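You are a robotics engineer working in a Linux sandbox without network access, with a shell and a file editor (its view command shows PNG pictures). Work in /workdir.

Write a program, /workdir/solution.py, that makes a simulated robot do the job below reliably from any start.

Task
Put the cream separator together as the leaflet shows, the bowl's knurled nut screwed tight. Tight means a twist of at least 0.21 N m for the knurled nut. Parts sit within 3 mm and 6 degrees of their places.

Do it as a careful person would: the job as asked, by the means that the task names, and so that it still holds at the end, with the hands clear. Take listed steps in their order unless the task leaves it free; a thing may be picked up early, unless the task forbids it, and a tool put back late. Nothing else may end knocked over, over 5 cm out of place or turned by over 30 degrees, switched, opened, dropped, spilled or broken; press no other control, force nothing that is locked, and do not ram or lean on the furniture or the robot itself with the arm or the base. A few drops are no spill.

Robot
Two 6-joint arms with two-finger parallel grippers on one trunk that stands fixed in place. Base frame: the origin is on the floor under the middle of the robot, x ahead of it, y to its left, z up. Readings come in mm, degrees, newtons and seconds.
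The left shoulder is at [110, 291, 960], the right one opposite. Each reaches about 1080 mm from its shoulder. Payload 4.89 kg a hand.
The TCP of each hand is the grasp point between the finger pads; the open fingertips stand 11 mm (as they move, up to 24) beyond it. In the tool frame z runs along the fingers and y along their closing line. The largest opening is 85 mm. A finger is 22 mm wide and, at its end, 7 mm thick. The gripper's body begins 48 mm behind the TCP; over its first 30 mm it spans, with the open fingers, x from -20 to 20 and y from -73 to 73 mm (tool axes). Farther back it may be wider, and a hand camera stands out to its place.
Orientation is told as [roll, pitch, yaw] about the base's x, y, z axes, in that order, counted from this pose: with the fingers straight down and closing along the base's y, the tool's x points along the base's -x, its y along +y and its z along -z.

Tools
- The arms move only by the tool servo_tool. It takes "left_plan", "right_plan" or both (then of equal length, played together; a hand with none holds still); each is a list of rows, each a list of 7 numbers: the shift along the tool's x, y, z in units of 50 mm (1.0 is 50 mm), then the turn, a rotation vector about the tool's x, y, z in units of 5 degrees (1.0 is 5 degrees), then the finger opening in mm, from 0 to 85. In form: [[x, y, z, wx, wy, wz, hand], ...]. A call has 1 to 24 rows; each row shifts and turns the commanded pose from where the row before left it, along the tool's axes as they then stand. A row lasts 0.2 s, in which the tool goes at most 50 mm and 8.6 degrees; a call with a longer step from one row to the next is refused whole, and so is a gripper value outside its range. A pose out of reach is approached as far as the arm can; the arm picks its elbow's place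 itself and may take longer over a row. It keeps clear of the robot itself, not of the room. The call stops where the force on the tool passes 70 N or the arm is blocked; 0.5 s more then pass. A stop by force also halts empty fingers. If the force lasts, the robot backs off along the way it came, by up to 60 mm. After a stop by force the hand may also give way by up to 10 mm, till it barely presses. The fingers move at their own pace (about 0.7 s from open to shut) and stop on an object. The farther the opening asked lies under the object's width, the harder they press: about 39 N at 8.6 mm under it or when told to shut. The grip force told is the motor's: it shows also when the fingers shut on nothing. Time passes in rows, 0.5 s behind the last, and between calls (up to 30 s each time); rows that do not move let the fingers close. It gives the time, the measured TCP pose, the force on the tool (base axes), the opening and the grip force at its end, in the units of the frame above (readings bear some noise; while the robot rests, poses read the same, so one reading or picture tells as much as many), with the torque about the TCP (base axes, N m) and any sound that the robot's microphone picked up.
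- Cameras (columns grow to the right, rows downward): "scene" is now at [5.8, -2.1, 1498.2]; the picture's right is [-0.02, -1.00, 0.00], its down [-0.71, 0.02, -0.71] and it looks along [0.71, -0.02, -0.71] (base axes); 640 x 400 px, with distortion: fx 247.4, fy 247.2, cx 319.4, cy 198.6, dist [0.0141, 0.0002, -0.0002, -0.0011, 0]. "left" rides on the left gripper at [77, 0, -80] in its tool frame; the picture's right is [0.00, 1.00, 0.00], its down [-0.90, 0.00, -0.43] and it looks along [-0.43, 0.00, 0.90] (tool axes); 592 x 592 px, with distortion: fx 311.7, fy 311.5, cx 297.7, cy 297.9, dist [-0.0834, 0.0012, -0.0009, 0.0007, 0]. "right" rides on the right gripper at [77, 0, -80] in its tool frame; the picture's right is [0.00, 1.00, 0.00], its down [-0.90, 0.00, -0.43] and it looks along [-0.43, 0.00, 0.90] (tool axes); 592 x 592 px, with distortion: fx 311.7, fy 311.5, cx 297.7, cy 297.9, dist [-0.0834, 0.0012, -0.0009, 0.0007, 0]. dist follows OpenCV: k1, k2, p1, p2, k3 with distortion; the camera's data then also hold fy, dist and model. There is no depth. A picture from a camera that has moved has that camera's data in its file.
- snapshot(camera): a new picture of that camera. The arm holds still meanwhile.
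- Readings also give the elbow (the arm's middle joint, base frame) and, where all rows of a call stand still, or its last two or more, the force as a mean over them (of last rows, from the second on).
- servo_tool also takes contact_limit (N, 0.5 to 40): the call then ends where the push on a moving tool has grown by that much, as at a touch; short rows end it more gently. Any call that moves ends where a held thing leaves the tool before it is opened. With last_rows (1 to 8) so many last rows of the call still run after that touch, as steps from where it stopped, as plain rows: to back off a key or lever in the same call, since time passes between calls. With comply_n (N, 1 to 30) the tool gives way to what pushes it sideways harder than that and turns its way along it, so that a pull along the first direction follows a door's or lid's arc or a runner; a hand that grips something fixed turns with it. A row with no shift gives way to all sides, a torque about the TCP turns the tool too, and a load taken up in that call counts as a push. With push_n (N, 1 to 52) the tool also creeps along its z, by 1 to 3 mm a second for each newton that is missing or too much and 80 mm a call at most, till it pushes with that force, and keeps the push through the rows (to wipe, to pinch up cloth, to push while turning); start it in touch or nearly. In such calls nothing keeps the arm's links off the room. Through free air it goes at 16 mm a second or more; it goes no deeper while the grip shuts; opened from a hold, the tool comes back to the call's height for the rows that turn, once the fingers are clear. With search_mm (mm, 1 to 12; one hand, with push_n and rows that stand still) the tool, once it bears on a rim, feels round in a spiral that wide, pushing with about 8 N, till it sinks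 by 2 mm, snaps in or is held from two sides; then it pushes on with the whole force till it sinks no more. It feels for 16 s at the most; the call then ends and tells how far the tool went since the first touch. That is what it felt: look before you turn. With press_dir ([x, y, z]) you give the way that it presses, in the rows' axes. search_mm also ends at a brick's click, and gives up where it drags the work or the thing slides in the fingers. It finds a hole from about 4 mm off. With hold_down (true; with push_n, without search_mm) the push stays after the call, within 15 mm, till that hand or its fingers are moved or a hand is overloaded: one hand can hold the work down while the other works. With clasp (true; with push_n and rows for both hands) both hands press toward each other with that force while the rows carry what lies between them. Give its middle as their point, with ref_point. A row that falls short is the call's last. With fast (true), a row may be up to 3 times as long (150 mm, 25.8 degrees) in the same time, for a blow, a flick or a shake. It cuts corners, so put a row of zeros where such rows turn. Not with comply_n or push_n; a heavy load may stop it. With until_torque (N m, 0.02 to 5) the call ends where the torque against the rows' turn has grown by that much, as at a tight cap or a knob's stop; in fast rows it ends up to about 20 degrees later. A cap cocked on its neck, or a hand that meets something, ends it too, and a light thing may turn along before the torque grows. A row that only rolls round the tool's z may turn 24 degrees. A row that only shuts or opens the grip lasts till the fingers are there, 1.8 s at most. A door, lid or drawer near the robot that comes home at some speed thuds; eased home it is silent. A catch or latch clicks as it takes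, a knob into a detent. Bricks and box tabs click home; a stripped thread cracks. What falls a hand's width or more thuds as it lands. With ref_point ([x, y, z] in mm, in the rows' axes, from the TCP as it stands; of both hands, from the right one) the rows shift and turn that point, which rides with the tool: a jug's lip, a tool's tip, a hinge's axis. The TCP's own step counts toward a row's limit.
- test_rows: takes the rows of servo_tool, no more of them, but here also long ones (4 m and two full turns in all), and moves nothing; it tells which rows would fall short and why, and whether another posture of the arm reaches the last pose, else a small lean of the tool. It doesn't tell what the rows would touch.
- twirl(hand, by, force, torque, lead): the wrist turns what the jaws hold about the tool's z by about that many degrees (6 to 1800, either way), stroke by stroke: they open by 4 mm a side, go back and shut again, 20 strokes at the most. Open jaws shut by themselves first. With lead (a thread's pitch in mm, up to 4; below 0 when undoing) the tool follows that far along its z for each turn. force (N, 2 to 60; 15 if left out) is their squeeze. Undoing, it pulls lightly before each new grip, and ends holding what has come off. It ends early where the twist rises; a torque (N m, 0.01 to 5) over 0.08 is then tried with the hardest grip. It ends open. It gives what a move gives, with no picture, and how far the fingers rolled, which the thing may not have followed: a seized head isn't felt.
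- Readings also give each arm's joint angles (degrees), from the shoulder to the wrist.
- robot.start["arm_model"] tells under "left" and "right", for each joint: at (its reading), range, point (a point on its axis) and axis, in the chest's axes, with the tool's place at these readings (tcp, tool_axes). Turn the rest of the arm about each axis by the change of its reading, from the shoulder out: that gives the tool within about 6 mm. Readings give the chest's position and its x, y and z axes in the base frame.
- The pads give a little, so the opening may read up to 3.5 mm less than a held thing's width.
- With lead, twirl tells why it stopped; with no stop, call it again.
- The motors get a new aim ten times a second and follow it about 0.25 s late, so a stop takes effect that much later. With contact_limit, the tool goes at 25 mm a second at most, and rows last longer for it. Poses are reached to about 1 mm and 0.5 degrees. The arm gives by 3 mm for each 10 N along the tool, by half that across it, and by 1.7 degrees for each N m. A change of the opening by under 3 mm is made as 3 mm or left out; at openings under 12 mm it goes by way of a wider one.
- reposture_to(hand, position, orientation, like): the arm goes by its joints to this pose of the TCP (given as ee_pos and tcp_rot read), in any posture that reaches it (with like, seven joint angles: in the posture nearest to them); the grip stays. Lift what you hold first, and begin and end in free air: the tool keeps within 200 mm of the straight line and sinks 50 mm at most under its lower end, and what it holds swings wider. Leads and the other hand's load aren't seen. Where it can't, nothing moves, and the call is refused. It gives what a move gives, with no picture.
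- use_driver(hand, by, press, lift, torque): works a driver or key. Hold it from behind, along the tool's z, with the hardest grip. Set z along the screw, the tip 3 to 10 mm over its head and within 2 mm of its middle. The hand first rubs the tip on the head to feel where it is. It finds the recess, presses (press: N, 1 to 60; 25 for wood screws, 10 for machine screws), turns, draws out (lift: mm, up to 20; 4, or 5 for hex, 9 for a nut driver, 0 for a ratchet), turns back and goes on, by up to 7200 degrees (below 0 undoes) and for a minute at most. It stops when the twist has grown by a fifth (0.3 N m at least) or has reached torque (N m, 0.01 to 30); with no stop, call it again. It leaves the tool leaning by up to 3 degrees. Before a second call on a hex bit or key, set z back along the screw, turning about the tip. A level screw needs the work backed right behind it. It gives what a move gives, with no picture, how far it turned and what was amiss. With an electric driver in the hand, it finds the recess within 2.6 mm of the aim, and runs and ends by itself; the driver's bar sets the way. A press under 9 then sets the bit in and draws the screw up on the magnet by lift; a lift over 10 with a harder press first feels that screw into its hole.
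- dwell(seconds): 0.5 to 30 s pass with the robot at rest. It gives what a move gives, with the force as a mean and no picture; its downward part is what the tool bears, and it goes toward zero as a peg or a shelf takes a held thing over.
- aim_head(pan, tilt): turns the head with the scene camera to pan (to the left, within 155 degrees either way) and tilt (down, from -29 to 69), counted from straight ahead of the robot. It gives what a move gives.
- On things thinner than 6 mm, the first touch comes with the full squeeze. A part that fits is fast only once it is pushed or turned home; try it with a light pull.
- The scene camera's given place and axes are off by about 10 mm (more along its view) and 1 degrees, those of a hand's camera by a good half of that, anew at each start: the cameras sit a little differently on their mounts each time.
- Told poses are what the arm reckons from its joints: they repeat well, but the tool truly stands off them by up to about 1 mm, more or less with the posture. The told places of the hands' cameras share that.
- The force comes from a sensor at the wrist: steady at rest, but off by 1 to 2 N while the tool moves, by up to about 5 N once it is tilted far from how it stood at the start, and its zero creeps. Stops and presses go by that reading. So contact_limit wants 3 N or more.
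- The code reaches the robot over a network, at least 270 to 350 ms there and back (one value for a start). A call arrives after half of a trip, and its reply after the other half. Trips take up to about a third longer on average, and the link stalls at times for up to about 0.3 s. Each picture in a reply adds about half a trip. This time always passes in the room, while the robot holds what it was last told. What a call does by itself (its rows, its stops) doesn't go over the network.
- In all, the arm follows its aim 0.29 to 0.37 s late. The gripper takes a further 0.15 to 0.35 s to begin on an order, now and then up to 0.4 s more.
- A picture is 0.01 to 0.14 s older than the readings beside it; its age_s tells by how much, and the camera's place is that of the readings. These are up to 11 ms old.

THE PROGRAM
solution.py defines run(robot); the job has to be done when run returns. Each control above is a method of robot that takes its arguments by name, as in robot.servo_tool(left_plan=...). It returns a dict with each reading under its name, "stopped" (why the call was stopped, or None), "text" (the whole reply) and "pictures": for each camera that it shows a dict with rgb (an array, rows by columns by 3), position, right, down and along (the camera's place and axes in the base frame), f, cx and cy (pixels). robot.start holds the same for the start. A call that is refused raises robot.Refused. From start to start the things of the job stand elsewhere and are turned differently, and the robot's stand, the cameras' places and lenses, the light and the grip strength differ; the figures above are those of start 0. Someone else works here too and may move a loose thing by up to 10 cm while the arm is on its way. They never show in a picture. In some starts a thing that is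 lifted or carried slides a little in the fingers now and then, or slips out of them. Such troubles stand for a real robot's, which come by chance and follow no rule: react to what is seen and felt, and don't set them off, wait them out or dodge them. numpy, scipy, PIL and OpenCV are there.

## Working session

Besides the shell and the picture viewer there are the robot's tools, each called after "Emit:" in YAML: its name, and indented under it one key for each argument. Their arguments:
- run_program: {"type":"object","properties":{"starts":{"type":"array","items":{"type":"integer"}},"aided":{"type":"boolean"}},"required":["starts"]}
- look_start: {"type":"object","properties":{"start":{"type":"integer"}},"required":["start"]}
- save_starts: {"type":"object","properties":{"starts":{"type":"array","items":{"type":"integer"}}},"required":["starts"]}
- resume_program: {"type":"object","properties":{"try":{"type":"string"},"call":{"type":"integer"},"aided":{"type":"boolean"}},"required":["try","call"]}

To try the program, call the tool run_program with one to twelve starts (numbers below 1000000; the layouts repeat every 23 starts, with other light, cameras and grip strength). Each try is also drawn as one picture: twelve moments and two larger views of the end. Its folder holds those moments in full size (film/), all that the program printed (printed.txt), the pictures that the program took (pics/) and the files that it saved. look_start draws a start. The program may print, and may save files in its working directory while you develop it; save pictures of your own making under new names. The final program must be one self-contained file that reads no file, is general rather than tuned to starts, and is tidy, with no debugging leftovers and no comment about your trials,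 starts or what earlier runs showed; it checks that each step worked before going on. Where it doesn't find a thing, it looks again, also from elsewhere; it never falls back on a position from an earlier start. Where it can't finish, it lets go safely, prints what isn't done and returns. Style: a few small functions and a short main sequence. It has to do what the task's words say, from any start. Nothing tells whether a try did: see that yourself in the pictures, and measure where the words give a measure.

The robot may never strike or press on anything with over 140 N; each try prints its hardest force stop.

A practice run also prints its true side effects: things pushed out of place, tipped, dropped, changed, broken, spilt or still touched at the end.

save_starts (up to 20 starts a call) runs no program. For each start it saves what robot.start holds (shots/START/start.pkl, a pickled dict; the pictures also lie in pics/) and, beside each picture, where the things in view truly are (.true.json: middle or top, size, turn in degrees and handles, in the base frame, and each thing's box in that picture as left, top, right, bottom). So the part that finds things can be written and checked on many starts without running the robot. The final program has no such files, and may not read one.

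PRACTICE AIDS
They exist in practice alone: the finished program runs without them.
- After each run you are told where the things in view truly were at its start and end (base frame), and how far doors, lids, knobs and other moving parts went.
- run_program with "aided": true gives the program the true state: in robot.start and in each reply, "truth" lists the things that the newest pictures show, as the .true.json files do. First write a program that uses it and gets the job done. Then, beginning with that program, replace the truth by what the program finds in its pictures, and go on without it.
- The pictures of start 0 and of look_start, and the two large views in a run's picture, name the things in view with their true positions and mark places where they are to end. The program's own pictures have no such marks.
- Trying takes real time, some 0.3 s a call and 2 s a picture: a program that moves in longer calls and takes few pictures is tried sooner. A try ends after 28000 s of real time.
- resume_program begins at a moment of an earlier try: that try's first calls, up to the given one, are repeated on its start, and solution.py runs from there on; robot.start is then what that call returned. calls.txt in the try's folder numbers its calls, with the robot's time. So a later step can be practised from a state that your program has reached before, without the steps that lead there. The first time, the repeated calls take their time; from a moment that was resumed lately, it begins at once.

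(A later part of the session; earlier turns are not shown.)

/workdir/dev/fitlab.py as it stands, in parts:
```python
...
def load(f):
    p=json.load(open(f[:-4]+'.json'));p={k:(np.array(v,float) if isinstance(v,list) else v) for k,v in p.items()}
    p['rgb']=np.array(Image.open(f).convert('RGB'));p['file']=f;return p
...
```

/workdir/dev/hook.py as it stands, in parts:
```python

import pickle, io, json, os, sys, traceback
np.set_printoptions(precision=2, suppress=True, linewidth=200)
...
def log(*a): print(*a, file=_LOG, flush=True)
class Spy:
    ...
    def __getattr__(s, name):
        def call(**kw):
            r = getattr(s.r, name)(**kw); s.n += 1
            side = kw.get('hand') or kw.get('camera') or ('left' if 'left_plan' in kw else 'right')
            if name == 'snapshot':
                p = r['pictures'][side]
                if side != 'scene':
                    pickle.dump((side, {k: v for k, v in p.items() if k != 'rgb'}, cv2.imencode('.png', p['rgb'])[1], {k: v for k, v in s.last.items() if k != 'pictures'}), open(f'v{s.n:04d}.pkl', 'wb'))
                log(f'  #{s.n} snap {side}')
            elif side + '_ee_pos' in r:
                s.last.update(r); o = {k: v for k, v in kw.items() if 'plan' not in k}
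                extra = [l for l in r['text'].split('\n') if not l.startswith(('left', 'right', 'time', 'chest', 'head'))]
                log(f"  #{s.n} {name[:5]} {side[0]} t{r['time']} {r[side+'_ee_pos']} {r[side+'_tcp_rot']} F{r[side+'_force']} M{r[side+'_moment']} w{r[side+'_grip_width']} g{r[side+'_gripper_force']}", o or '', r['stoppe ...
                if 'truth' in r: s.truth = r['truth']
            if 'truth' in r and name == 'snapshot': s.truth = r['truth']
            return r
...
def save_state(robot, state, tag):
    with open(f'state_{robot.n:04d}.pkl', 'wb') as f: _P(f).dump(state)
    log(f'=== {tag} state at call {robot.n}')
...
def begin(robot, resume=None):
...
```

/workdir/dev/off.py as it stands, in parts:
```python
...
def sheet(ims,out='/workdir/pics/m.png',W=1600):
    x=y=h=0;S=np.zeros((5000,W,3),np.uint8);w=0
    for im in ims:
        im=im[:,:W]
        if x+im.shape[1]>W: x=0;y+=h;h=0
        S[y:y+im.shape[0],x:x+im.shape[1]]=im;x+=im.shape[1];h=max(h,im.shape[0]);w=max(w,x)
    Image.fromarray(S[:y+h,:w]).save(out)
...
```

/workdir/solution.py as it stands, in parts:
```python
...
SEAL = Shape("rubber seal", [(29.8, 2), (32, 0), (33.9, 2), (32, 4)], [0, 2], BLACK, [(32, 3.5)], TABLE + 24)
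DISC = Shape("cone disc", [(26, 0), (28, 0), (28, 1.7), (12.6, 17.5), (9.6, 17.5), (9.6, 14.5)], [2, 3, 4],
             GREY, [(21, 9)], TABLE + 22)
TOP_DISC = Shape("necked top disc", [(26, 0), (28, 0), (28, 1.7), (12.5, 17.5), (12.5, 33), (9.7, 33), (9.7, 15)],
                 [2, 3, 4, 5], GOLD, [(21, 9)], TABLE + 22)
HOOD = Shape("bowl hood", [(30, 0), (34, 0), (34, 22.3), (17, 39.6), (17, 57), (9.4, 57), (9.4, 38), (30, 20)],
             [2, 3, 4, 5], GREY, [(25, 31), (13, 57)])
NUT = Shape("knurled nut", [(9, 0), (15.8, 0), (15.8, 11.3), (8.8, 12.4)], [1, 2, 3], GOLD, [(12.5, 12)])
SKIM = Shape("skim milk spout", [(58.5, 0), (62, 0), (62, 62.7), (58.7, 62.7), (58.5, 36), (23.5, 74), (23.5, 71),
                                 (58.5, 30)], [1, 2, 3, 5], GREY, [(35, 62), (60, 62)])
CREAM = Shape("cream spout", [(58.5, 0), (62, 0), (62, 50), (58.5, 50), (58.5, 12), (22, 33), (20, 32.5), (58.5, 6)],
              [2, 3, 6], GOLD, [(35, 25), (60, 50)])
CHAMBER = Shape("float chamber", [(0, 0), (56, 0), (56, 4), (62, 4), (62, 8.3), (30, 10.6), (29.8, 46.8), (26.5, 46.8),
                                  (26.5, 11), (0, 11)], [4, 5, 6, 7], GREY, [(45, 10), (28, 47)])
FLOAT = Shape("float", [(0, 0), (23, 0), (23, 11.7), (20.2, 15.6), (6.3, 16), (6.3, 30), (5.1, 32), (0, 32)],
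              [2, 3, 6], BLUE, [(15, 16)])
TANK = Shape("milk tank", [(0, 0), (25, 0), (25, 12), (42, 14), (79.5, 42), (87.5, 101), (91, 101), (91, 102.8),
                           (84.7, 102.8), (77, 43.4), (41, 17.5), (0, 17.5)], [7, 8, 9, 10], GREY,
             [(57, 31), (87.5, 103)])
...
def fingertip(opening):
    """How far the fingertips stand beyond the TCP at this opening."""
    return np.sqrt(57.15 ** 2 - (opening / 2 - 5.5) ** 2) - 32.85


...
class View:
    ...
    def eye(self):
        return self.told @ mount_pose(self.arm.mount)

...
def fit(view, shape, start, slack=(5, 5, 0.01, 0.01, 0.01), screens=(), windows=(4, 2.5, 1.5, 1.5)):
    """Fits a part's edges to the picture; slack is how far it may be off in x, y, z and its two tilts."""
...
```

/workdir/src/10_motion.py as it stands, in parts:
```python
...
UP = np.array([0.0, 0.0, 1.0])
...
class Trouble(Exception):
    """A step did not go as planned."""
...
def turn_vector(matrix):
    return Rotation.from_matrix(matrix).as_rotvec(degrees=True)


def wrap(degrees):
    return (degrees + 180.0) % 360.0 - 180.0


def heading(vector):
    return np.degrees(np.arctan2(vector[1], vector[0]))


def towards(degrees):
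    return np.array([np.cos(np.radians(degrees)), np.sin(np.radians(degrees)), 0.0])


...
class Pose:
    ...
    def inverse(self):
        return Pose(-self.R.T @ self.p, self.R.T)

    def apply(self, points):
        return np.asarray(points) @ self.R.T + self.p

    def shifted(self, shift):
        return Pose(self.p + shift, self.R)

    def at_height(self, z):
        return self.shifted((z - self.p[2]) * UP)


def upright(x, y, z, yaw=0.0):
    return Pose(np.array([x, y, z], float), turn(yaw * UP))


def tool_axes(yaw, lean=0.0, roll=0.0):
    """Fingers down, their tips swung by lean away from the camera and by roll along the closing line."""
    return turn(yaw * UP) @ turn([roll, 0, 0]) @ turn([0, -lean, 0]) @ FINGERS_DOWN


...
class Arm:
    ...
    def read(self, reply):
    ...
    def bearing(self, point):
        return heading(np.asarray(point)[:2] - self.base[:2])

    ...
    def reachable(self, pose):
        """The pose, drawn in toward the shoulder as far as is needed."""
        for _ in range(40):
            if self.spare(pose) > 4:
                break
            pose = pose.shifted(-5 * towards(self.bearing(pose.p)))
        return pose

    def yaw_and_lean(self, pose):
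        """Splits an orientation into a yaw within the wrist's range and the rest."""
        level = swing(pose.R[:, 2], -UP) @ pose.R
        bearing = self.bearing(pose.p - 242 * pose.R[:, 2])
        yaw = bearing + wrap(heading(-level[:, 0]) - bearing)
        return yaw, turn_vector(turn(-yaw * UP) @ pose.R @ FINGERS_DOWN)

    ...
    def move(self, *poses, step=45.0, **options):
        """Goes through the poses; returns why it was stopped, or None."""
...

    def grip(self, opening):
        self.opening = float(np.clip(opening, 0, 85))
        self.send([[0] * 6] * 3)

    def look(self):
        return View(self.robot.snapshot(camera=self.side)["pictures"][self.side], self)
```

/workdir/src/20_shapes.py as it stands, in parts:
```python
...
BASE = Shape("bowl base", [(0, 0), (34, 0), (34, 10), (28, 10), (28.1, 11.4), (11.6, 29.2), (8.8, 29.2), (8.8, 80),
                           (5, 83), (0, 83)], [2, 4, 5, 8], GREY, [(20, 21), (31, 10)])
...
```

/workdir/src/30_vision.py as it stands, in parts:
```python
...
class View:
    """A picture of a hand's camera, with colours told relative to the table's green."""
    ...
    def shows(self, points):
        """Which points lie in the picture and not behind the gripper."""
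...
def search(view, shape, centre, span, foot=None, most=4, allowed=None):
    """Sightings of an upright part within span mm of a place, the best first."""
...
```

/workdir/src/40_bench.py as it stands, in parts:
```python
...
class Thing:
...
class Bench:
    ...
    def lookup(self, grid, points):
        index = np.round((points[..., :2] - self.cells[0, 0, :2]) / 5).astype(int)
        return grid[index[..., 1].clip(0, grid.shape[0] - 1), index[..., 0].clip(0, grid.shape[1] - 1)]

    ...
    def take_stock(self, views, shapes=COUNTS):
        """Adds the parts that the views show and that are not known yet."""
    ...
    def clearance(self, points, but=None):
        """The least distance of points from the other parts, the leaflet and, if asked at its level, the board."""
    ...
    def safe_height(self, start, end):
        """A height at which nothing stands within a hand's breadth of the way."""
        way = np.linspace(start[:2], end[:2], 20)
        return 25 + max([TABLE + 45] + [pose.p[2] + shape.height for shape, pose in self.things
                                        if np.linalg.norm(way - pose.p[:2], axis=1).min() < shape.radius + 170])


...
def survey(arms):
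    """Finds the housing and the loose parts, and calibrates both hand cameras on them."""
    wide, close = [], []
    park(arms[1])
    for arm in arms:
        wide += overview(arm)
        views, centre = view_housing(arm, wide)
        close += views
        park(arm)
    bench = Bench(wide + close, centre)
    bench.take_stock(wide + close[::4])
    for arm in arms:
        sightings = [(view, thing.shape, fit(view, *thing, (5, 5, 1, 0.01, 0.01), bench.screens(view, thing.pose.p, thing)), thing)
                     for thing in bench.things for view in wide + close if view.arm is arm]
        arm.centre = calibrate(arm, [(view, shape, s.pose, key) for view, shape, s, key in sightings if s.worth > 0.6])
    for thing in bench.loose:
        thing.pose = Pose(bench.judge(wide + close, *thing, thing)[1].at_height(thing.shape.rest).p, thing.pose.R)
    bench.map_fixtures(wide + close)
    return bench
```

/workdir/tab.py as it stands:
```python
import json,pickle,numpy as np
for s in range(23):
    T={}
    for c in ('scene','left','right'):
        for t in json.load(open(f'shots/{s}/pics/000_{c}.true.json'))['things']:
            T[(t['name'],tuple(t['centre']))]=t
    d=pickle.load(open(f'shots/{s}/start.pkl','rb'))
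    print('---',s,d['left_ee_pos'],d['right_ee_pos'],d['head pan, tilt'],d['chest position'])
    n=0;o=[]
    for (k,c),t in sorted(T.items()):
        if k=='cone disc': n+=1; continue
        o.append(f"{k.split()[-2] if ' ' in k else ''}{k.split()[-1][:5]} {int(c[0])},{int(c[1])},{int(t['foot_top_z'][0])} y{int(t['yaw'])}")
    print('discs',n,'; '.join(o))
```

```bash
cd /workdir && grep -v '^  #' runs/008_start0/log.txt | cut -c1-900; head -c 1500 runs/008_start0/log.txt; ls runs/008_start0 | head -50; python3 tab.py | head -60
```

```text
[(array([ 0.79, -5.04, -2.31, -0.16,  0.22,  0.09]), array([750.17,  -0.57])), (array([ 3.36,  5.19,  1.64,  0.08,  0.12, -0.18]), array([750.12,  -0.33]))] -0.11058204247282788
[('milk tank', [882.7, -468.9]), ('skim milk spout', [687.5, -192.5]), ('cream spout', [1014.4, -172.0]), ('float chamber', [668.8, -433.0]), ('float', [629.9, 69.7]), ('bowl hood', [871.4, 493.8]), ('necked top disc', [825.2, 183.5]), ('rubber seal', [825.2, 268.0]), ('cone disc', [740.6, 182.3]), ('cone disc', [740.1, 267.6]), ('cone disc', [655.5, 182.0]), ('cone disc', [655.1, 267.3]), ('cone disc', [654.8, 352.2]), ('cone disc', [739.8, 352.5]), ('knurled nut', [911.0, 216.6])]
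=== survey state at call 32
  #1 servo r t3.3 [500.0, -479.8, 1099.5] [0.1, -0.1, -0.1] F[0.2, 0.2, -0.1] M[-0.02, 0.04, -0.01] w85.1 g0.1   
  #2 servo l t5.4 [629.8, 440.4, 1090.1] [0.0, 0.0, -0.1] F[-0.4, 0.2, 0.1] M[-0.02, -0.05, 0.0] w85.1 g0.1   
  #3 snap left
  #4 servo l t8.4 [850.3, 399.8, 1089.8] [-0.2, -20.0, 0.1] F[-0.2, 0.3, 1.3] M[-0.05, 0.04, -0.02] w85.1 g0.0   
  #5 snap left
  #6 servo l t11.9 [760.0, 100.6, 1089.0] [0.1, -5.0, 0.2] F[0.0, 0.5, 0.8] M[-0.07, 0.03, 0.0] w85.1 g0.2   
  #7 snap left
  #8 servo l t15.2 [753.5, -2.9, 989.4] [0.1, 0.0, -31.6] F[0.1, 0.6, 0.7] M[-0.09, 0.04, 0.01] w85.1 g0.1   
  #9 snap left
  #10 servo l t19.9 [755.0, -2.4, 919.9] [-0.2, 0.0, -131.0] F[-0.1, -0.2, -0.1] M[0.03, -0.01, 0.02] w85.1 g0.1   
  #11 snap left
  #12 servo l t24.8 [754.9, -2.5, 920.0] [-0.1, 0.0, -31.5] F[0.2, 0.5, 0.1] M[-0.06, 0.03, 0.02] w85.1 g0.1   
  #13 snap left
  #14 servo l t29.6 [754.8, -2.7, 919.8] [0.0, 0.0, 68.8] F[0.5, 0.4, 0.7] M[-0.06, 0.07, 0.02] w85.1 g0.0   
  #15 snap left
  #16 servo l t36.5 [500.1, 480.9, 1099.3] [-0.1, -0.2, 0.1] F[-0.5, -0.4, -0.1] M[0.07, -0.07, 0.01] w85.1 g0.1   
  #17 servo r t38.7 [630.8, -440.2, 1090.1] [0.1, 0.0, 0.0] F[-0.6, -0.7, 0.1] M[0.07, -0.11, 0.0] w85.1 g0.0   
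  #18 snap right
  #19 servo r t41.8 [849.8, -399.3, 1089.6] [-0.2, -19.8, 0.1] F[-0.2, 0.2, -0.6] M[-0.03, -0.07, -0.02] w85.1 g0.1   
  #20 snap right
  #21 servo r t45.2 [758.4, -100.0, 1090.0] [-0.2, -5.3, -0.1] F[-0.1, -0.3, 0.2] M[0.05, -0.02, 0.0] w85.1 g0.0 calls.txt
film
film.png
log.txt
pics
printed.txt
solution.py
state_0032.pkl
v0003.pkl
v0005.pkl
v0007.pkl
v0009.pkl
v0011.pkl
v0013.pkl
v0015.pkl
v0018.pkl
v0020.pkl
v0022.pkl
v0024.pkl
v0026.pkl
v0028.pkl
v0030.pkl
--- 0 [535.4, 460.7, 1103.2] [548.3, -116.8, 1078.9] [-1.3, 45.1] [-0.0, -0.0, 960.0]
discs 6 bowlbase 655,524,740 y-161; bowlhood 871,494,740 y143; creamspout 975,-172,740 y180; float 630,70,740 y-32; floatchamb 668,-433,740 y13; milktank 882,-469,740 y6; topdisc 825,183,762 y-90; rubberseal 825,268,764 y-90; milkspout 686,-232,740 y88; tappeg 748,112,739 y-92
--- 1 [478.7, 497.8, 1122.3] [560.3, 4.0, 1030.5] [8.1, 46.7] [0.0, -0.0, 960.1]
discs 6 bowlbase 702,619,740 y-9; bowlhood 817,624,740 y-49; creamspout 991,-115,740 y-3; float 1015,16,740 y162; floatchamb 635,-322,740 y-139; milktank 870,-352,740 y106; topdisc 805,273,762 y-92; rubberseal 808,358,764 y-92; milkspout 680,-79,740 y-69; tappeg 655,518,739 y-115
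--- 2 [501.0, 455.2, 1076.5] [551.7, -99.7, 1120.7] [2.7, 45.8] [-0.0, 0.0, 960.1]
discs 6 bowlbase 695,500,740 y25; bowlhood 902,488,740 y-129; creamspout 903,-239,740 y170; float 879,-90,740 y-96; floatchamb 759,-468,740 y80; milktank 973,-536,740 y22; topdisc 918,158,762 y-87; rubberseal 914,243,764 y-87; milkspout 642,-224,740 y-73; tappeg 622,442,739 y-96
--- 3 [480.6, 388.5, 1116.3] [536.4, -162.9, 1119.7] [-1.0, 43.0] [0.1, 0.0, 960.1]
discs 6 bowlbase 754,482,740 y123; bowlhood 953,454,740 y93; creamspout 1112,-263,740 y0; float 958,81,740 y-82; floatchamb 751,-508,740 y169; milktank 994,-556,740 y-81; topdisc 872,163,762 y-86; rubberseal 866,248,764 y-86; milkspout 778,-230,740 y-134; tappeg 946,277,739 y25
--- 4 [487.5, 276.8, 1135.2] [667.1, -209.3, 1033.9] [-4.8, 44.1] [0.0, 0.1, 960.0]
discs 6 bowlbase 689,388,740 y112; bowlhood 918,284,740 y-167; creamspout 1028,-259,740 y-10; float 882,-127,740 y158; floatchamb 693,-477,740 y169; milktank 924,-538,740 y-144; topdisc 808,105,762 y-93; rubberseal 813,190,764 y-93; milkspout 722,-225,740 y-179; tappeg 713,466,739 y120
--- 5 [506.6, 239.6, 1088.1] [524.3, -195.5, 1107.9] [-1.4, 44.8] [0.0, 0.1, 959.8]
discs 6 bowlbase 792,430,740 y87; bowlhood 670,422,740 y83; creamspout 912,-281,740 y54; float 956,-93,740 y26; floatchamb 760,-486,740 y83; milktank 971,-536,740 y-156; topdisc 833,121,762 y-87; rubberseal 829,206,764 y-87; milkspout 670,-293,740 y89; tappeg 888,40,739 y-45
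--- 6 [574.4, 423.3, 1084.1] [557.4, -57.1, 1084.6] [-0.1, 43.3] [0.0, -0.2, 960.0]
discs 6 bowlbase 707,531,740 y-3; bowlhood 956,472,740 y-173; creamspout 854,-268,740 y-106; float 637,26,740 y-152; floatchamb 684,-526,740 y77; milktank 875,-497,740 y179; topdisc 856,145,762 y-92; rubberseal 858,230,764 y-92; milkspout 661,-235,740 y94; tappeg 625,336,733 y17
--- 7 [482.5, 382.1, 1126.6] [471.9, -51.1, 1108.0] [-1.7, 43.7] [-0.0, 0.2, 959.9]
discs 6 bowlbase 807,556,740 y12; bowlhood 976,524,740 y146; creamspout 880,-171,740 y-99; float 719,153,740 y99; floatchamb 840,-463,740 y-134; milktank 1095,-342,740 y-96; topdisc 865,240,762 y-91; rubberseal 866,325,764 y-91; milkspout 717,-224,740 y86; tappeg 985,228,739 y9
--- 8 [633.9, 371.7, 1063.5] [535.3, -167.0, 1129.5] [-0.2, 35.9] [-0.3, -0.1, 960.2]
discs 6 bowlbase 673,370,740 y43; bowlhood 783,450,740 y110; creamspout 940,-280,740 y-158; float 620,-154,740 y-11; floatchamb 726,-580,740 y43; milktank 978,-519,740 y83; topdisc 820,71,762 y-94; rubberseal 825,155,764 y-94; milkspout 672,-362,740 y82; tappeg 908,289,739 y20
--- 9 [506.8, 403.6, 1111.8] [622.9, -135.9, 1051.0] [-0.6, 45.2] [-0.1, 0.0, 960.1]
discs 6 bowlbase 659,473,740 y37; bowlhood 822,557,740 y55; creamspout 936,-135,740 y-104; float 606,72,740 y146; floatchamb 678,-499,740 y173; milktank 893,-464,740 y-84; topdisc 816,165,762 y-93; rubberseal 821,250,764 y-93; milkspout 662,-232,740 y87; tappeg 924,332,739 y-14
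--- 10 [513.6, 358.5, 1075.5] [554.2, -80.3, 1040.9] [1.1, 43.5] [-0.1, 0.2, 960.0]
discs 6 bowlbase 679,465,740 y148; bowlhood 808,512,740 y-127; creamspout 873,-238,740 y-108; float 944,-48,740 y-48; floatchamb 792,-458,740 y113; milktank 1093,-449,740 y10; topdisc 866,186,762 y-89; rubberseal 864,271,764 y-89; milkspout 711,-225,740 y86; tappeg 898,524,739 y-47
--- 11 [486.4, 360.2, 1051.3] [599.9, -85.0, 1069.0] [-4.0, 44.5] [-0.1, 0.0, 960.0]
discs 6 bowlbase 657,472,740 y-161; bowlhood 771,539,740 y-5; creamspout 943,-220,740 y173; float 619,46,740 y-149; floatchamb 668,-563,740 y-160; milktank 972,-558,740 y-66; topdisc 835,170,762 y-91; rubberseal 836,255,764 y-91; milkspout 679,-297,740 y106; tappeg 792,445,739 y-5
--- 12 [518.7, 383.9, 1094.5] [543.4, -136.2, 1106.1] [-2.3, 39.5] [0.2, 0.1, 960.2]
discs 6 bowlbase 776,463,740 y-166; bowlhood 933,358,740 y13; creamspout 867,-336,740 y-100; float 979,-59,740 y-157; floatchamb 802,-581,740 y-117; milktank 1020,-578,740 y-79; topdisc 900,79,762 y-91; rubberseal 902,164,764 y-91; milkspout 685,-298,740 y-92; tappeg 776,351,739 y-67
--- 13 [485.3, 380.1, 1027.7] [558.0, -49.6, 1086.2] [2.6, 45.0] [-0.1, 0.1, 960.0]
discs 6 bowlbase 693,525,740 y-24; bowlhood 831,500,740 y134; creamspout 925,-106,740 y17; float 917,47,740 y-106; floatchamb 663,-412,740 y-41; milktank 904,-456,740 y-60; topdisc 824,200,762 y-84; rubberseal 815,285,764 y-84; milkspout 675,-186,740 y82; tappeg 975,190,739 y-145
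--- 14 [458.8, 418.3, 1132.8] [558.2, -45.3, 1088.4] [-0.7, 45.2] [0.0, -0.0, 960.1]
discs 6 bowlbase 623,461,740 y161; bowlhood 743,440,740 y-164; creamspout 1001,-173,740 y-176; float 903,-377,740 y-153; floatchamb 694,-482,740 y11; milktank 942,-526,740 y178; topdisc 881,168,762 y-87; rubberseal 877,252,764 y-87; milkspout 633,-265,740 y78; tappeg 906,381,740 y-122
--- 15 [634.5, 477.7, 1076.8] [472.8, -37.3, 1136.7] [0.0, 46.4] [0.0, -0.0, 960.0]
discs 6 bowlbase 833,539,740 y32; bowlhood 911,319,740 y0; creamspout 899,-195,740 y-105; float 924,26,740 y-135; floatchamb 647,-460,740 y88; milktank 850,-450,740 y-157; topdisc 818,227,762 y-85; rubberseal 810,312,764 y-85; milkspout 675,-190,740 y90; tappeg 817,149,734 y-110
--- 16 [571.2, 306.9, 1052.5] [554.0, -89.7, 1063.9] [-7.9, 46.1] [0.1, -0.1, 960.1]
discs 6 bowlbase 688,376,740 y-165; bowlhood 903,504,740 y159; creamspout 1100,-216,740 y83; float 657,-65,740 y20; floatchamb 712,-539,740 y-142; milktank 941,-552,740 y-41; topdisc 941,66,762 y-101; rubberseal 957,149,764 y-101; milkspout 768,-272,740 y-104; tappeg 943,418,739 y-112
--- 17 [536.5, 523.9, 1135.2] [474.2, -1.5, 1107.0] [2.6, 43.1] [0.2, 0.0, 959.9]
discs 6 bowlbase 694,582,740 y153; bowlhood 798,583,740 y104; creamspout 1038,-51,740 y16; float 967,272,740 y107; floatchamb 758,-432,740 y-118; milktank 1022,-302,740 y78; topdisc 864,278,762 y-85; rubberseal 857,363,764 y-85; milkspout 742,-180,740 y68; tappeg 905,469,733 y0
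--- 18 [595.8, 434.4, 1109.6] [590.5, -79.9, 1040.7] [1.2, 42.9] [-0.0, 0.1, 960.0]
discs 6 bowlbase 882,496,740 y2; bowlhood 705,573,740 y-170; creamspout 951,-200,740 y-83; float 677,85,740 y55; floatchamb 771,-487,740 y15; milktank 980,-497,740 y75; topdisc 869,209,762 y-84; rubberseal 861,293,764 y-84; milkspout 750,-247,740 y68; tappeg 968,367,739 y-15
--- 19 [554.4, 491.4, 1135.8] [472.5, -33.1, 1133.0] [3.1, 45.1] [-0.1, 0.1, 960.1]
discs 6 bowlbase 662,490,740 y-93; bowlhood 855,520,740 y-166; creamspout 848,-208,740 y-88; float 968,-208,740 y-127; floatchamb 682,-470,740 y102; milktank 940,-522,740 y101; topdisc 806,160,762 y-88; rubberseal 802,245,764 y-88; milkspout 661,-237,740 y94; tappeg 655,554,739 y146
--- 20 [570.8, 461.8, 1088.0] [595.1, -93.8, 1041.7] [-2.7, 44.5] [-0.0, 0.1, 959.9]
discs 6 bowlbase 732,451,740 y-87; bowlhood 908,521,740 y-151; creamspout 989,-190,740 y46; float 914,-34,740 y175; floatchamb 658,-505,740 y-125; milktank 956,-461,740 y-70; topdisc 870,150,762 y-90; rubberseal 870,235,764 y-90; milkspout 674,-209,740 y96; tappeg 930,210,739 y5
--- 21 [614.3, 494.7, 1116.0] [543.8, -135.2, 1031.7] [2.4, 43.3] [0.1, 0.0, 960.2]
discs 6 bowlbase 722,474,740 y13; bowlhood 913,541,740 y0; creamspout 1043,-166,740 y92; float 931,69,740 y94; floatchamb 721,-436,740 y-11; milktank 963,-471,740 y-75; topdisc 866,164,762 y-88; rubberseal 862,249,764 y-88; milkspout 747,-209,740 y-107; tappeg 988,221,739 y-21
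--- 22 [542.6, 352.0, 1076.8] [551.4, -101.5, 1121.0] [-0.3, 44.2] [-0.2, -0.1, 960.2]
discs 6 bowlbase 654,483,740 y-142; bowlhood 787,516,740 y54; creamspout 869,-261,740 y0; float 948,-112,740 y-118; floatchamb 695,-563,740 y7; milktank 919,-499,740 y-57; topdisc 803,180,762 y-89; rubberseal 802,265,764 y-89; milkspout 651,-214,740 y89; tappeg 926,53,739 y67
```

View /workdir/start0/pics/000_scene.png

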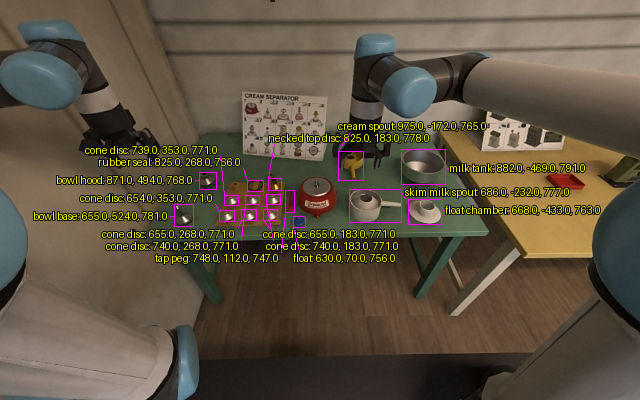

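```bash
cd /workdir && cat >> dev/off.py <<'EOF'
def pview(f,arm):
    side,meta,png,last=pickle.load(open(f,'rb'));meta=dict(meta);meta['rgb']=cv2.imdecode(png,1);arm.read(last)
    v=View(meta,arm);v.rgb=meta['rgb'];v.file=f;return v
def pstate(path):
    class U(pickle.Unpickler):
        def persistent_load(s,i):
            if i[0]=='robot': return FakeRobot
            if i[0]=='class': return globals()[i[1]]
            return next(v for v in globals().values() if isinstance(v,Shape) and v.name==i[1])
    return U(open(path,'rb')).load()
def pviews(run,arms,lo=0,hi=9999):
    out=[]
    for f in sorted(glob.glob(f'/workdir/runs/{run}/v*.pkl')):
        if lo<=int(f[-8:-4])<=hi:
            side=pickle.load(open(f,'rb'))[0];out.append(pview(f,arms[side=='right']))
    return out
EOF
cat > dev/t1.py <<'EOF'
exec(open('/workdir/dev/off.py').read())
arms,bench=pstate('runs/008_start0/state_0032.pkl')
V=pviews('008_start0',arms)
ims=[]
for v in V[:4]:
    s=search(v,BASE,(655,524),40)
    print(v.file,[(x.pose.p,round(x.match,2),round(x.colour,2),round(x.share,2)) for x in s], v.shows(np.array([655,524,823.])))
    ims.append(v.rgb[::-1,::-1])
print(bench.lookup(bench.inland,np.array([655,524.])))
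sheet(ims[:3],W=1800)
EOF
python3 dev/t1.py
```

```text
/workdir/runs/008_start0/v0003.pkl [(array([655.33, 523.1 , 739.99]), np.float32(0.71), np.float64(0.86), np.float64(1.0)), (array([650.38, 498.97, 740.03]), np.float32(0.05), np.float64(0.43), np.float64(1.0))] True
/workdir/runs/008_start0/v0005.pkl [] False
/workdir/runs/008_start0/v0007.pkl [] False
/workdir/runs/008_start0/v0009.pkl [] False
90.0
```

View /workdir/pics/m.png

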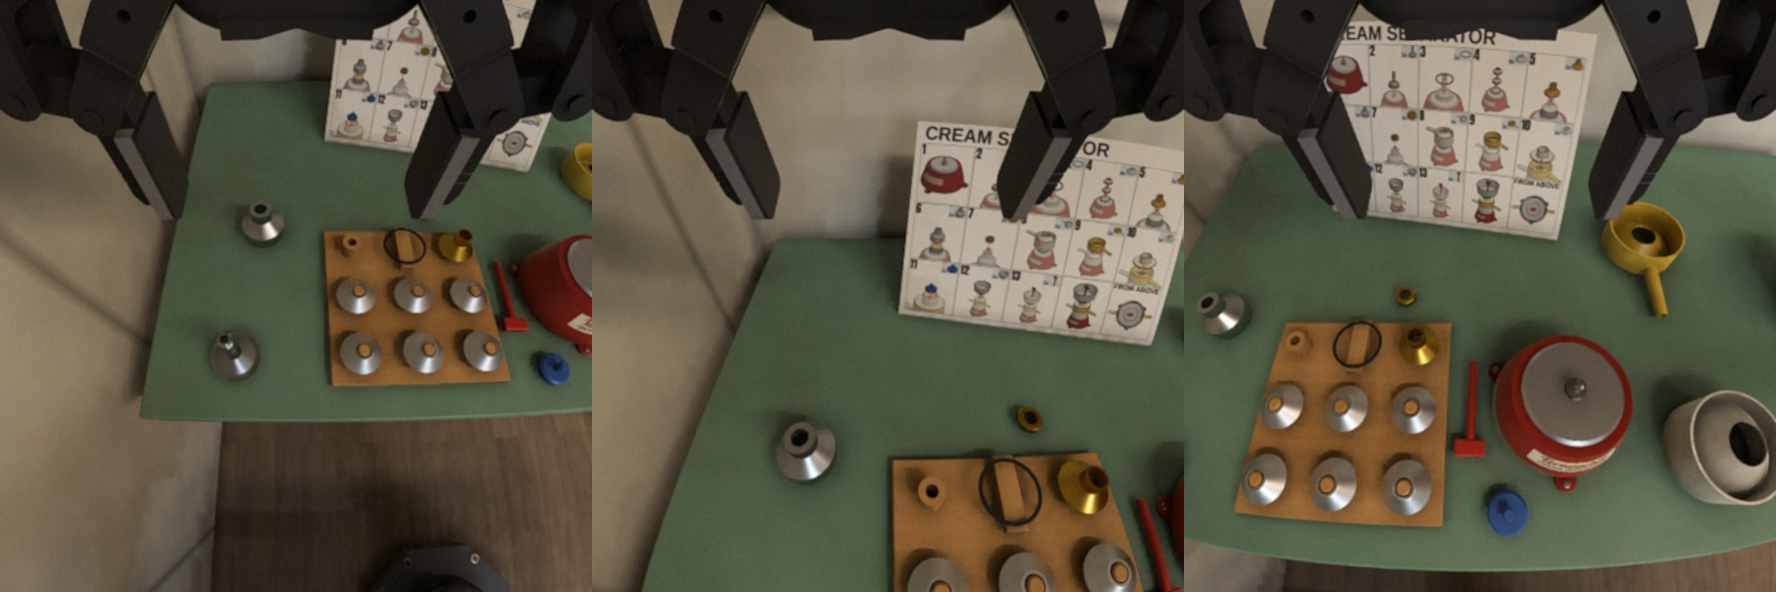

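```bash
cd /workdir && cat > build.sh <<'EOF'
#!/bin/bash
cd /workdir
if [ "$1" = dev ]; then cat src/*.py dev/hook.py dev/exp.py > solution.py; else cat src/*.py | grep -v '#DBG$' > solution.py; fi
python3 -m py_compile solution.py
EOF
python3 - <<'EOF'
import re
p='/workdir/src/40_bench.py';s=open(p).read()
s=s.replace("""thing.pose.R)
    bench.map_fixtures""","""thing.pose.R)
    bench.take_stock(wide + close[::4])
    bench.map_fixtures""")
open(p,'w').write(s)
p='/workdir/src/10_motion.py';s=open(p).read()
s=s.replace('''    def grip(self, opening):''','''    def settle(self, pose):
        """Goes to a pose nearby and takes out what is left of the error."""
        for _ in range(4):
            miss = self.pose.inverse() @ pose
            if np.linalg.norm(miss.p) < 0.3 and np.linalg.norm(turn_vector(miss.R)) < 0.4:
                break
            if self.move(pose, step=10.0, contact_limit=8):
                raise Trouble("the hand has met something")

    def grip(self, opening):''')
open(p,'w').write(s)
p='/workdir/dev/hook.py';s=open(p).read()
s=s.replace("""extra = [l for l in r['text'].split('\\n') if not l.startswith(('left', 'right', 'time', 'chest', 'head'))]""",
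"""extra = [l[:230] for l in r['text'].split('\\n') if not l.startswith(('left', 'right', 'time', 'chest', 'head')) and not (r['stopped'] and r['stopped'][:30] in l)]""")
s=s.replace("o or '', r['stopped'] or ''","o or '', (r['stopped'] or '')[:110]")
open(p,'w').write(s)
EOF
cat > src/50_hands.py <<'EOF'


# ---------------------------------------------------------------- taking hold

@dataclass
class Grip:
    """Where the pads bear on a part, in its own frame."""
    width: float
    height: float
    depth: float
    floor: float
    play: float
    squeeze: float = 12.0
    offset: float = 0.0
    roll: float = 0.0

    def tool(self, yaw, lean, side):
        """The tool's pose on a part that stands at the origin, or None if the fingers would sit too low."""
        axes = tool_axes(yaw, lean, self.roll * side)
        depth = min(self.depth, (self.height - self.floor - 11 * abs(axes[2, 0])) / -axes[2, 2])
        contact = self.height * UP + side * self.offset * towards(yaw + 90)
        return Pose(contact + (depth - fingertip(self.width)) * axes[:, 2], axes) if depth > 2 else None


GRIPS = {BASE: Grip(17.6, 62, 14, 35, 22), SEAL: Grip(67.5, 2, 3.5, -8, 12, 2.0), DISC: Grip(56, 1, 4, -8, 12),
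         TOP_DISC: Grip(25, 26, 7, 18, 16), HOOD: Grip(34, 49, 8, 40, 18), NUT: Grip(31.6, 8, 6, 1.5, 14),
         SKIM: Grip(3.3, 55, 5, 50, 10, 12, 60.3), CREAM: Grip(3.5, 42, 7, 33, 12, 12, 60.3),
         CHAMBER: Grip(59.6, 32, 12, 14, 16), FLOAT: Grip(12.6, 25, 7, 17.5, 10),
         TANK: Grip(5.0, 88, 14, 65, 22, 12, 84.5, 7)}


def hull(opening):
    """Points on the outside of the gripper, its camera and the wrist, in the tool's frame."""
    half, tip = opening / 2, fingertip(opening)
    corners = [(11, half + 1, tip), (11, half + 7, tip), (11, half + 9, tip - 20), (13, half + 15, tip - 38),
               (20, half + 32, -40), (20, 0, -48), (20, 70, -70), (35, 35, -100), (40, 40, -160), (45, 45, -230)]
    points = [(a * x, b * y, z) for x, y, z in corners for a in (-1, 0, 1) for b in (-1, 1)]
    return np.array(points + [(x, y, z) for x, z in ((58, -66), (98, -85), (105, -115)) for y in (-24, 0, 24)], float)


@dataclass
class Plan:
    """One way to take a part: held is its pose in the tool's frame, yaw how it is to be set down."""
    arm: Arm
    held: Pose
    yaw: float
    cost: float

    def tool(self, pose):
        return pose @ self.held.inverse()


def strain(arm, poses):
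    """How awkward these tool poses are for an arm; infinite where it cannot take one."""
    spare = min(arm.spare(pose) for pose in poses)
    twist = max(abs(arm.yaw_and_lean(pose)[0] - arm.bearing(pose.p)) for pose in poses[:1])
    return np.inf if spare < 3 else max(20 - spare, 0) + twist / 15


def plan_move(arms, bench, thing, goal, rise, yaws=None):
    """The easiest way to take a thing and bring it down on the goal from rise mm above it."""
    grip, plans = GRIPS[thing.shape], []
    points = hull(grip.width + grip.play)
    for arm in arms:
        for lean in (0, 6, 12, 18, 24, 30, 38, 45):
            if plans and lean > min(plan.cost for plan in plans):
                break
            for side in ((-1, 1) if grip.offset else (0,)):
                if grip.tool(0, lean, side) is None:
                    continue
                def setting(yaw):
                    return strain(arm, [Pose(goal + z * UP, np.eye(3)) @ grip.tool(yaw, lean, side) for z in (rise, 0)])
                around = arm.bearing(goal) + np.arange(-150, 151, 10)
                best = min(around, key=setting)
                for yaw in arm.bearing(thing.pose.p) + np.arange(-150, 151, 10):
                    tool = Pose(thing.pose.p, np.eye(3)) @ grip.tool(yaw, lean, side)
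                    cost = lean + strain(arm, [tool, tool.shifted(45 * UP)])
                    if cost == np.inf:
                        continue
                    own = heading(thing.pose.R[:, 0])
                    end = best if yaws is None else min((yaw + y - own for y in yaws), key=setting)
                    gap = bench.clearance(tool.apply(points), thing)
                    if thing.shape is SEAL:
                        gap = min(gap, (40 - abs(wrap(2 * (yaw - own)) / 2)) / 3)
                    if gap > 1.5:
                        cost += setting(end) + 2 * max(12 - gap, 0)
                        plans.append(Plan(arm, tool.inverse() @ thing.pose, own + end - yaw, cost))
    return min((plan for plan in plans if plan.cost < np.inf), key=lambda plan: plan.cost, default=None)


def travel(arm, bench, goal, hang=25.0):
    """Goes up, across and down to the goal; hang is how far the hand or its load reach under the TCP."""
    height = max(bench.safe_height(arm.pose.p, goal.p) + hang, goal.p[2])
    way = [arm.reachable(pose.at_height(max(height, pose.p[2]))) for pose in (arm.pose, goal)]
    if arm.move(*way, goal) or np.linalg.norm(arm.pose.p - goal.p) > 8:
        raise Trouble("the hand did not get through")


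def spot(arm, bench, thing):
    """Takes a close look at where a thing stands; says how far it was from where it was expected."""
    view = arm.look()
    screens = bench.screens(view, thing.pose.p, thing)
    guesses = [thing.pose] + [Pose(s.pose.at_height(thing.pose.p[2]).p, thing.pose.R)
                              for s in search(view, thing.shape, thing.pose.p, 15, thing.pose.p[2], 1)]
    seen = max((fit(view, thing.shape, pose, (4, 4, 0.2, 0.01, 0.01), screens) for pose in guesses),
               key=lambda sighting: sighting.worth)
    log('spot', thing.shape.name, seen.pose.p, seen.pose.p - thing.pose.p, round(seen.match, 2), round(seen.colour, 2), round(seen.share, 2)) #DBG
    if seen.worth < 0.4:
        raise Trouble(f"the {thing.shape.name} is not where it was")
    shift, thing.pose = np.linalg.norm(seen.pose.p - thing.pose.p), Pose(seen.pose.at_height(thing.pose.p[2]).p, thing.pose.R)
    return shift


def check_hold(plan, shape):
    """Makes sure that the part is in the hand, and notes how it sits there now."""
    arm, grip = plan.arm, GRIPS[shape]
    if not -4.5 < arm.width - grip.width < 2.5:
        raise Trouble(f"the {shape.name} is not in the hand")
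    seen = fit(arm.look(), shape, arm.pose @ plan.held, (2, 2, 2, 3, 3), windows=(8, 5, 3, 2, 1.5))
    change = (arm.pose @ plan.held).inverse() @ seen.pose
    log('hold', shape.name, seen.pose.p - (arm.pose @ plan.held).p, turn_vector(change.R), round(seen.match, 2), round(seen.colour, 2), round(seen.share, 2)) #DBG
    return seen


def pick(plan, bench, thing):
    arm, grip = plan.arm, GRIPS[thing.shape]
    rise = thing.shape.height - grip.height + grip.depth + 25
    arm.opening = 85.0
    travel(arm, bench, plan.tool(thing.pose).shifted(rise * UP))
    spot(arm, bench, thing)
    tool = plan.tool(thing.pose)
    arm.opening = grip.width + grip.play
    arm.move(tool.shifted((rise - 15) * UP))
    arm.grip(arm.opening)
    if arm.move(tool, step=5.0, contact_limit=5):
        raise Trouble(f"the fingers met something on the way to the {thing.shape.name}")
    arm.settle(tool)
    arm.grip(grip.width - grip.squeeze)
    arm.grip(arm.opening)
    held = arm.pose.inverse() @ thing.pose
    plan.held = Pose(np.array([held.p[0], plan.held.p[1], held.p[2]]), held.R)
    check_hold(plan, thing.shape) #DBG
    arm.move(arm.pose.shifted(30 * UP), step=6.0)
    bench.loose.remove(thing)
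    check_hold(plan, thing.shape)
EOF
cat > dev/exp.py <<'EOF'
def put(plan, bench, shape, seat, top, lowest=None):
    arm = plan.arm; grip = GRIPS[shape]
    at = lambda z: plan.tool(upright(*arm.centre, z, plan.yaw))
    travel(arm, bench, at(top + 15), arm.pose.p[2] - (arm.pose @ plan.held).p[2])
    check_hold(plan, shape)
    arm.settle(at(top + 4))
    v = arm.look()
    for t in bench.stack[:2]:
        s = fit(v, *t, (2, 2, 0.1, .01, .01), [(shape, arm.pose @ plan.held)] + [o for o in bench.stack if o is not t]); log('  axis', t.shape.name, s.pose.p[:2] - arm.centre, round(s.match, 2), round(s.share, 2))
    stop = arm.move(at(lowest or seat - 6), step=2.0, contact_limit=4)
    z = (arm.pose @ plan.held).p
    log('put', shape.name, 'stop' if stop else 'free', z, arm.force)
    print('put', shape.name, 'stop' if stop else 'free', z, arm.force)
    arm.grip(grip.width + grip.play); arm.grip(arm.opening)
    arm.opening = 85. if shape is not FLOAT and not grip.offset else arm.opening
    arm.move(arm.pose.at_height(max(top, seat + shape.height) + 45), step=10.)
    v = arm.look()
    s = max((fit(v, shape, upright(*arm.centre, seat + d), (1, 1, 4, 2, 2), bench.stack[1:2]) for d in (-6, -3, 0, 3, 6)), key=lambda s: s.worth)
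    print('  sits', s.pose.p, turn_vector(s.pose.R), round(s.match, 2), round(s.share, 2))
    bench.stack.append(Thing(shape, upright(*arm.centre, s.pose.p[2], plan.yaw)))
def run(robot):
    robot, arms, bench = begin(robot)
    for shape, seat, top, lowest in [(BASE, 833, 855, None), (SEAL, 843, 917, 853), (DISC, 845, 917, 854), (DISC, 848, 917, 854)]:
        t0 = time.process_time()
        thing = min((t for t in bench.loose if t.shape is shape), key=lambda t: np.linalg.norm(t.pose.p - bench.housing.pose.p))
        plan = plan_move(arms, bench, thing, np.r_[arms[0].centre, seat], top + 15 - seat)
        log('plan', shape.name, plan.arm.side, plan.arm.yaw_and_lean(plan.tool(thing.pose)), plan.yaw, plan.cost, time.process_time() - t0)
        pick(plan, bench, thing)
        put(plan, bench, shape, seat, top, lowest)
        save_state(robot, (arms, bench), shape.name)
EOF
sed -i 's/^import pickle, io, json, os, sys, traceback/import pickle, io, json, os, sys, time, traceback/' dev/hook.py
echo 'def log(*a): print(*a)' >> dev/off.py
cat > dev/t2.py <<'EOF'
exec(open('/workdir/dev/off.py').read())
arms,bench=pstate('runs/008_start0/state_0032.pkl')
V=pviews('008_start0',arms)
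t=time.time();bench.take_stock(V[:3]+V[7:10]);print(time.time()-t,len(bench.loose))
for th in bench.loose:
    t=time.time();plan=plan_move(arms,bench,th,np.r_[arms[0].centre,900],60,{SKIM:[90],CREAM:[-90]}.get(th.shape))
    print(th.shape.name,plan and (plan.arm.side,plan.arm.yaw_and_lean(plan.tool(th.pose)),round(plan.yaw),round(plan.cost,1)),round(time.time()-t,1))
im=np.dstack([np.clip(128+bench.to_board*2,0,255),np.clip(bench.inland*8,0,255),np.clip(128+bench.to_leaflet*2,0,255)]).astype(np.uint8)
Image.fromarray(np.ascontiguousarray(im.transpose(1,0,2)[::-1,::-1])).resize((1080,600)).save('pics/m.png')
EOF
python3 dev/t2.py
```

```text
1.341357707977295 16
milk tank ('right', (np.float64(6.600750038279848), array([ 7., -0., -0.])), 35, np.float64(0.6)) 0.3
skim milk spout ('left', (np.float64(-54.308183169231846), array([ 0.,  0., -0.])), 90, np.float64(10.8)) 0.3
cream spout ('right', (np.float64(-5.4347375828508095), array([  0., -18.,   0.])), -90, np.float64(22.9)) 0.3
float chamber ('right', (np.float64(-1.222559791606707), array([0., 0., 0.])), 33, np.float64(0.0)) 0.2
float ('left', (np.float64(-31.576164609579696), array([0., 0., 0.])), 0, np.float64(0.0)) 0.1
bowl hood ('left', (np.float64(5.194024972432465), array([0., 0., 0.])), -37, np.float64(0.0)) 0.0
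necked top disc ('left', (np.float64(-17.178373526417733), array([0., 0., 0.])), -14, np.float64(0.0)) 0.0
rubber seal ('left', (np.float64(-1.2331954019086258), array([0., 0., 0.])), -30, np.float64(0.7)) 0.0
cone disc ('left', (np.float64(-19.252302780896468), array([0., 0., 0.])), -12, np.float64(0.0)) 0.1
cone disc ('left', (np.float64(-12.633759923230857), array([0., 0., 0.])), -19, np.float64(0.0)) 0.0
cone disc ('left', (np.float64(-21.78361076298781), array([0., 0., 0.])), -10, np.float64(0.0)) 0.1
cone disc ('left', (np.float64(-14.388648669011578), array([0., 0., 0.])), -17, np.float64(0.0)) 0.1
cone disc ('left', (np.float64(-6.502299654334085), array([0., 0., 0.])), -25, np.float64(0.0)) 0.0
cone disc ('left', (np.float64(-5.666765876030978), array([0., 0., 0.])), -26, np.float64(0.0)) 0.0
knurled nut ('left', (np.float64(-13.444775985052637), array([0., 0., 0.])), -18, np.float64(0.0)) 0.1
bowl base ('left', (np.float64(9.822889060641506), array([0., 0., 0.])), -41, np.float64(0.0)) 0.1
```

View /workdir/pics/m.png

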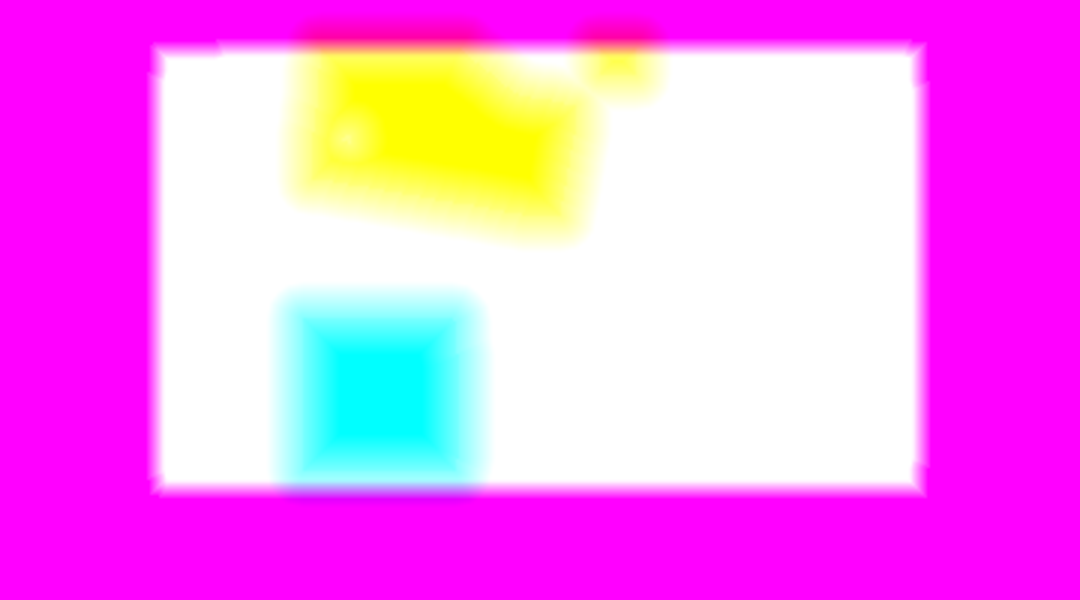

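```bash
cd /workdir && ./build.sh dev
```

```text
(no output)
```

Emit:
run_program:
  starts: [0]

```text
start 0: the program ran to its end; ended at 295 s after 136 calls; force stops 0; side effects: none; picture: runs/009_start0/film.png
truly, at the start (base frame, mm): bowl base middle [655.0, 524.0, 781.0], turned -161.0 degrees; rubber seal middle [825.0, 268.0, 766.0], turned -90.0 degrees; cone disc middle [655.0, 183.0, 771.0], turned -90.0 degrees; cone disc middle [655.0, 268.0, 771.0], turned -90.0 degrees; cone disc middle [654.0, 353.0, 771.0], turned -90.0 degrees; cone disc middle [740.0, 183.0, 771.0], turned -90.0 degrees; cone disc middle [740.0, 268.0, 771.0], turned -90.0 degrees; cone disc middle [739.0, 353.0, 771.0], turned -90.0 degrees; necked top disc middle [825.0, 183.0, 778.0], turned -90.0 degrees; bowl hood middle [871.0, 494.0, 768.0], turned 143.0 degrees; skim milk spout middle [686.0, -232.0, 777.0], turned 88.0 degrees; cream spout middle [975.0, -172.0, 765.0], turned 180.0 degrees; float chamber middle [668.0, -433.0, 763.0], turned 13.0 degrees; float middle [630.0, 70.0, 756.0], turned -32.0 degrees; milk tank middle [882.0, -469.0, 791.0], turned 6.0 degrees; tap peg middle [748.0, 112.0, 747.0], turned -92.0 degrees
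truly, at the end (base frame, mm): bowl base middle [750.0, 0.0, 874.0], turned 158.0 degrees; rubber seal middle [824.0, 269.0, 766.0], turned -90.0 degrees; cone disc middle [750.0, 0.0, 859.0], turned -99.0 degrees; cone disc middle [655.0, 268.0, 771.0], turned -90.0 degrees; cone disc middle [654.0, 353.0, 771.0], turned -90.0 degrees; cone disc middle [750.0, -1.0, 856.0], turned -103.0 degrees; cone disc middle [740.0, 268.0, 771.0], turned -90.0 degrees; cone disc middle [739.0, 353.0, 771.0], turned -90.0 degrees; necked top disc middle [825.0, 183.0, 778.0], turned -90.0 degrees; skim milk spout middle [686.0, -232.0, 777.0], turned 88.0 degrees; cream spout middle [975.0, -172.0, 765.0], turned 180.0 degrees; float chamber middle [668.0, -433.0, 763.0], turned 13.0 degrees; float middle [630.0, 70.0, 756.0], turned -32.0 degrees; milk tank middle [882.0, -469.0, 791.0], turned 6.0 degrees; tap peg middle [748.0, 112.0, 747.0], turned -92.0 degrees; knurled nut middle [911.0, 216.0, 746.0], turned 79.0 degrees
put bowl base stop [750.06   0.15 833.2 ] [-0.5  0.6 -1.7]
  sits [750.32  -0.01 833.9 ] [-0.09 -0.03  0.  ] 0.8 1.0
put rubber seal free [749.68  -0.95 853.4 ] [-0.4  0.9  0.5]
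  sits [750.45  -0.12 841.38] [-0.69  0.67  0.  ] 0.37 0.87
put cone disc free [750.25  -0.66 853.4 ] [-0.3  0.8  0. ]
  sits [749.61  -0.19 849.03] [-0.03 -0.    0.  ] 0.79 0.77
put cone disc free [750.4   -0.06 852.6 ] [-0.6  0.5  0.3]
  sits [750.22  -0.14 851.08] [0.28 0.4  0.  ] 0.84 0.77
```

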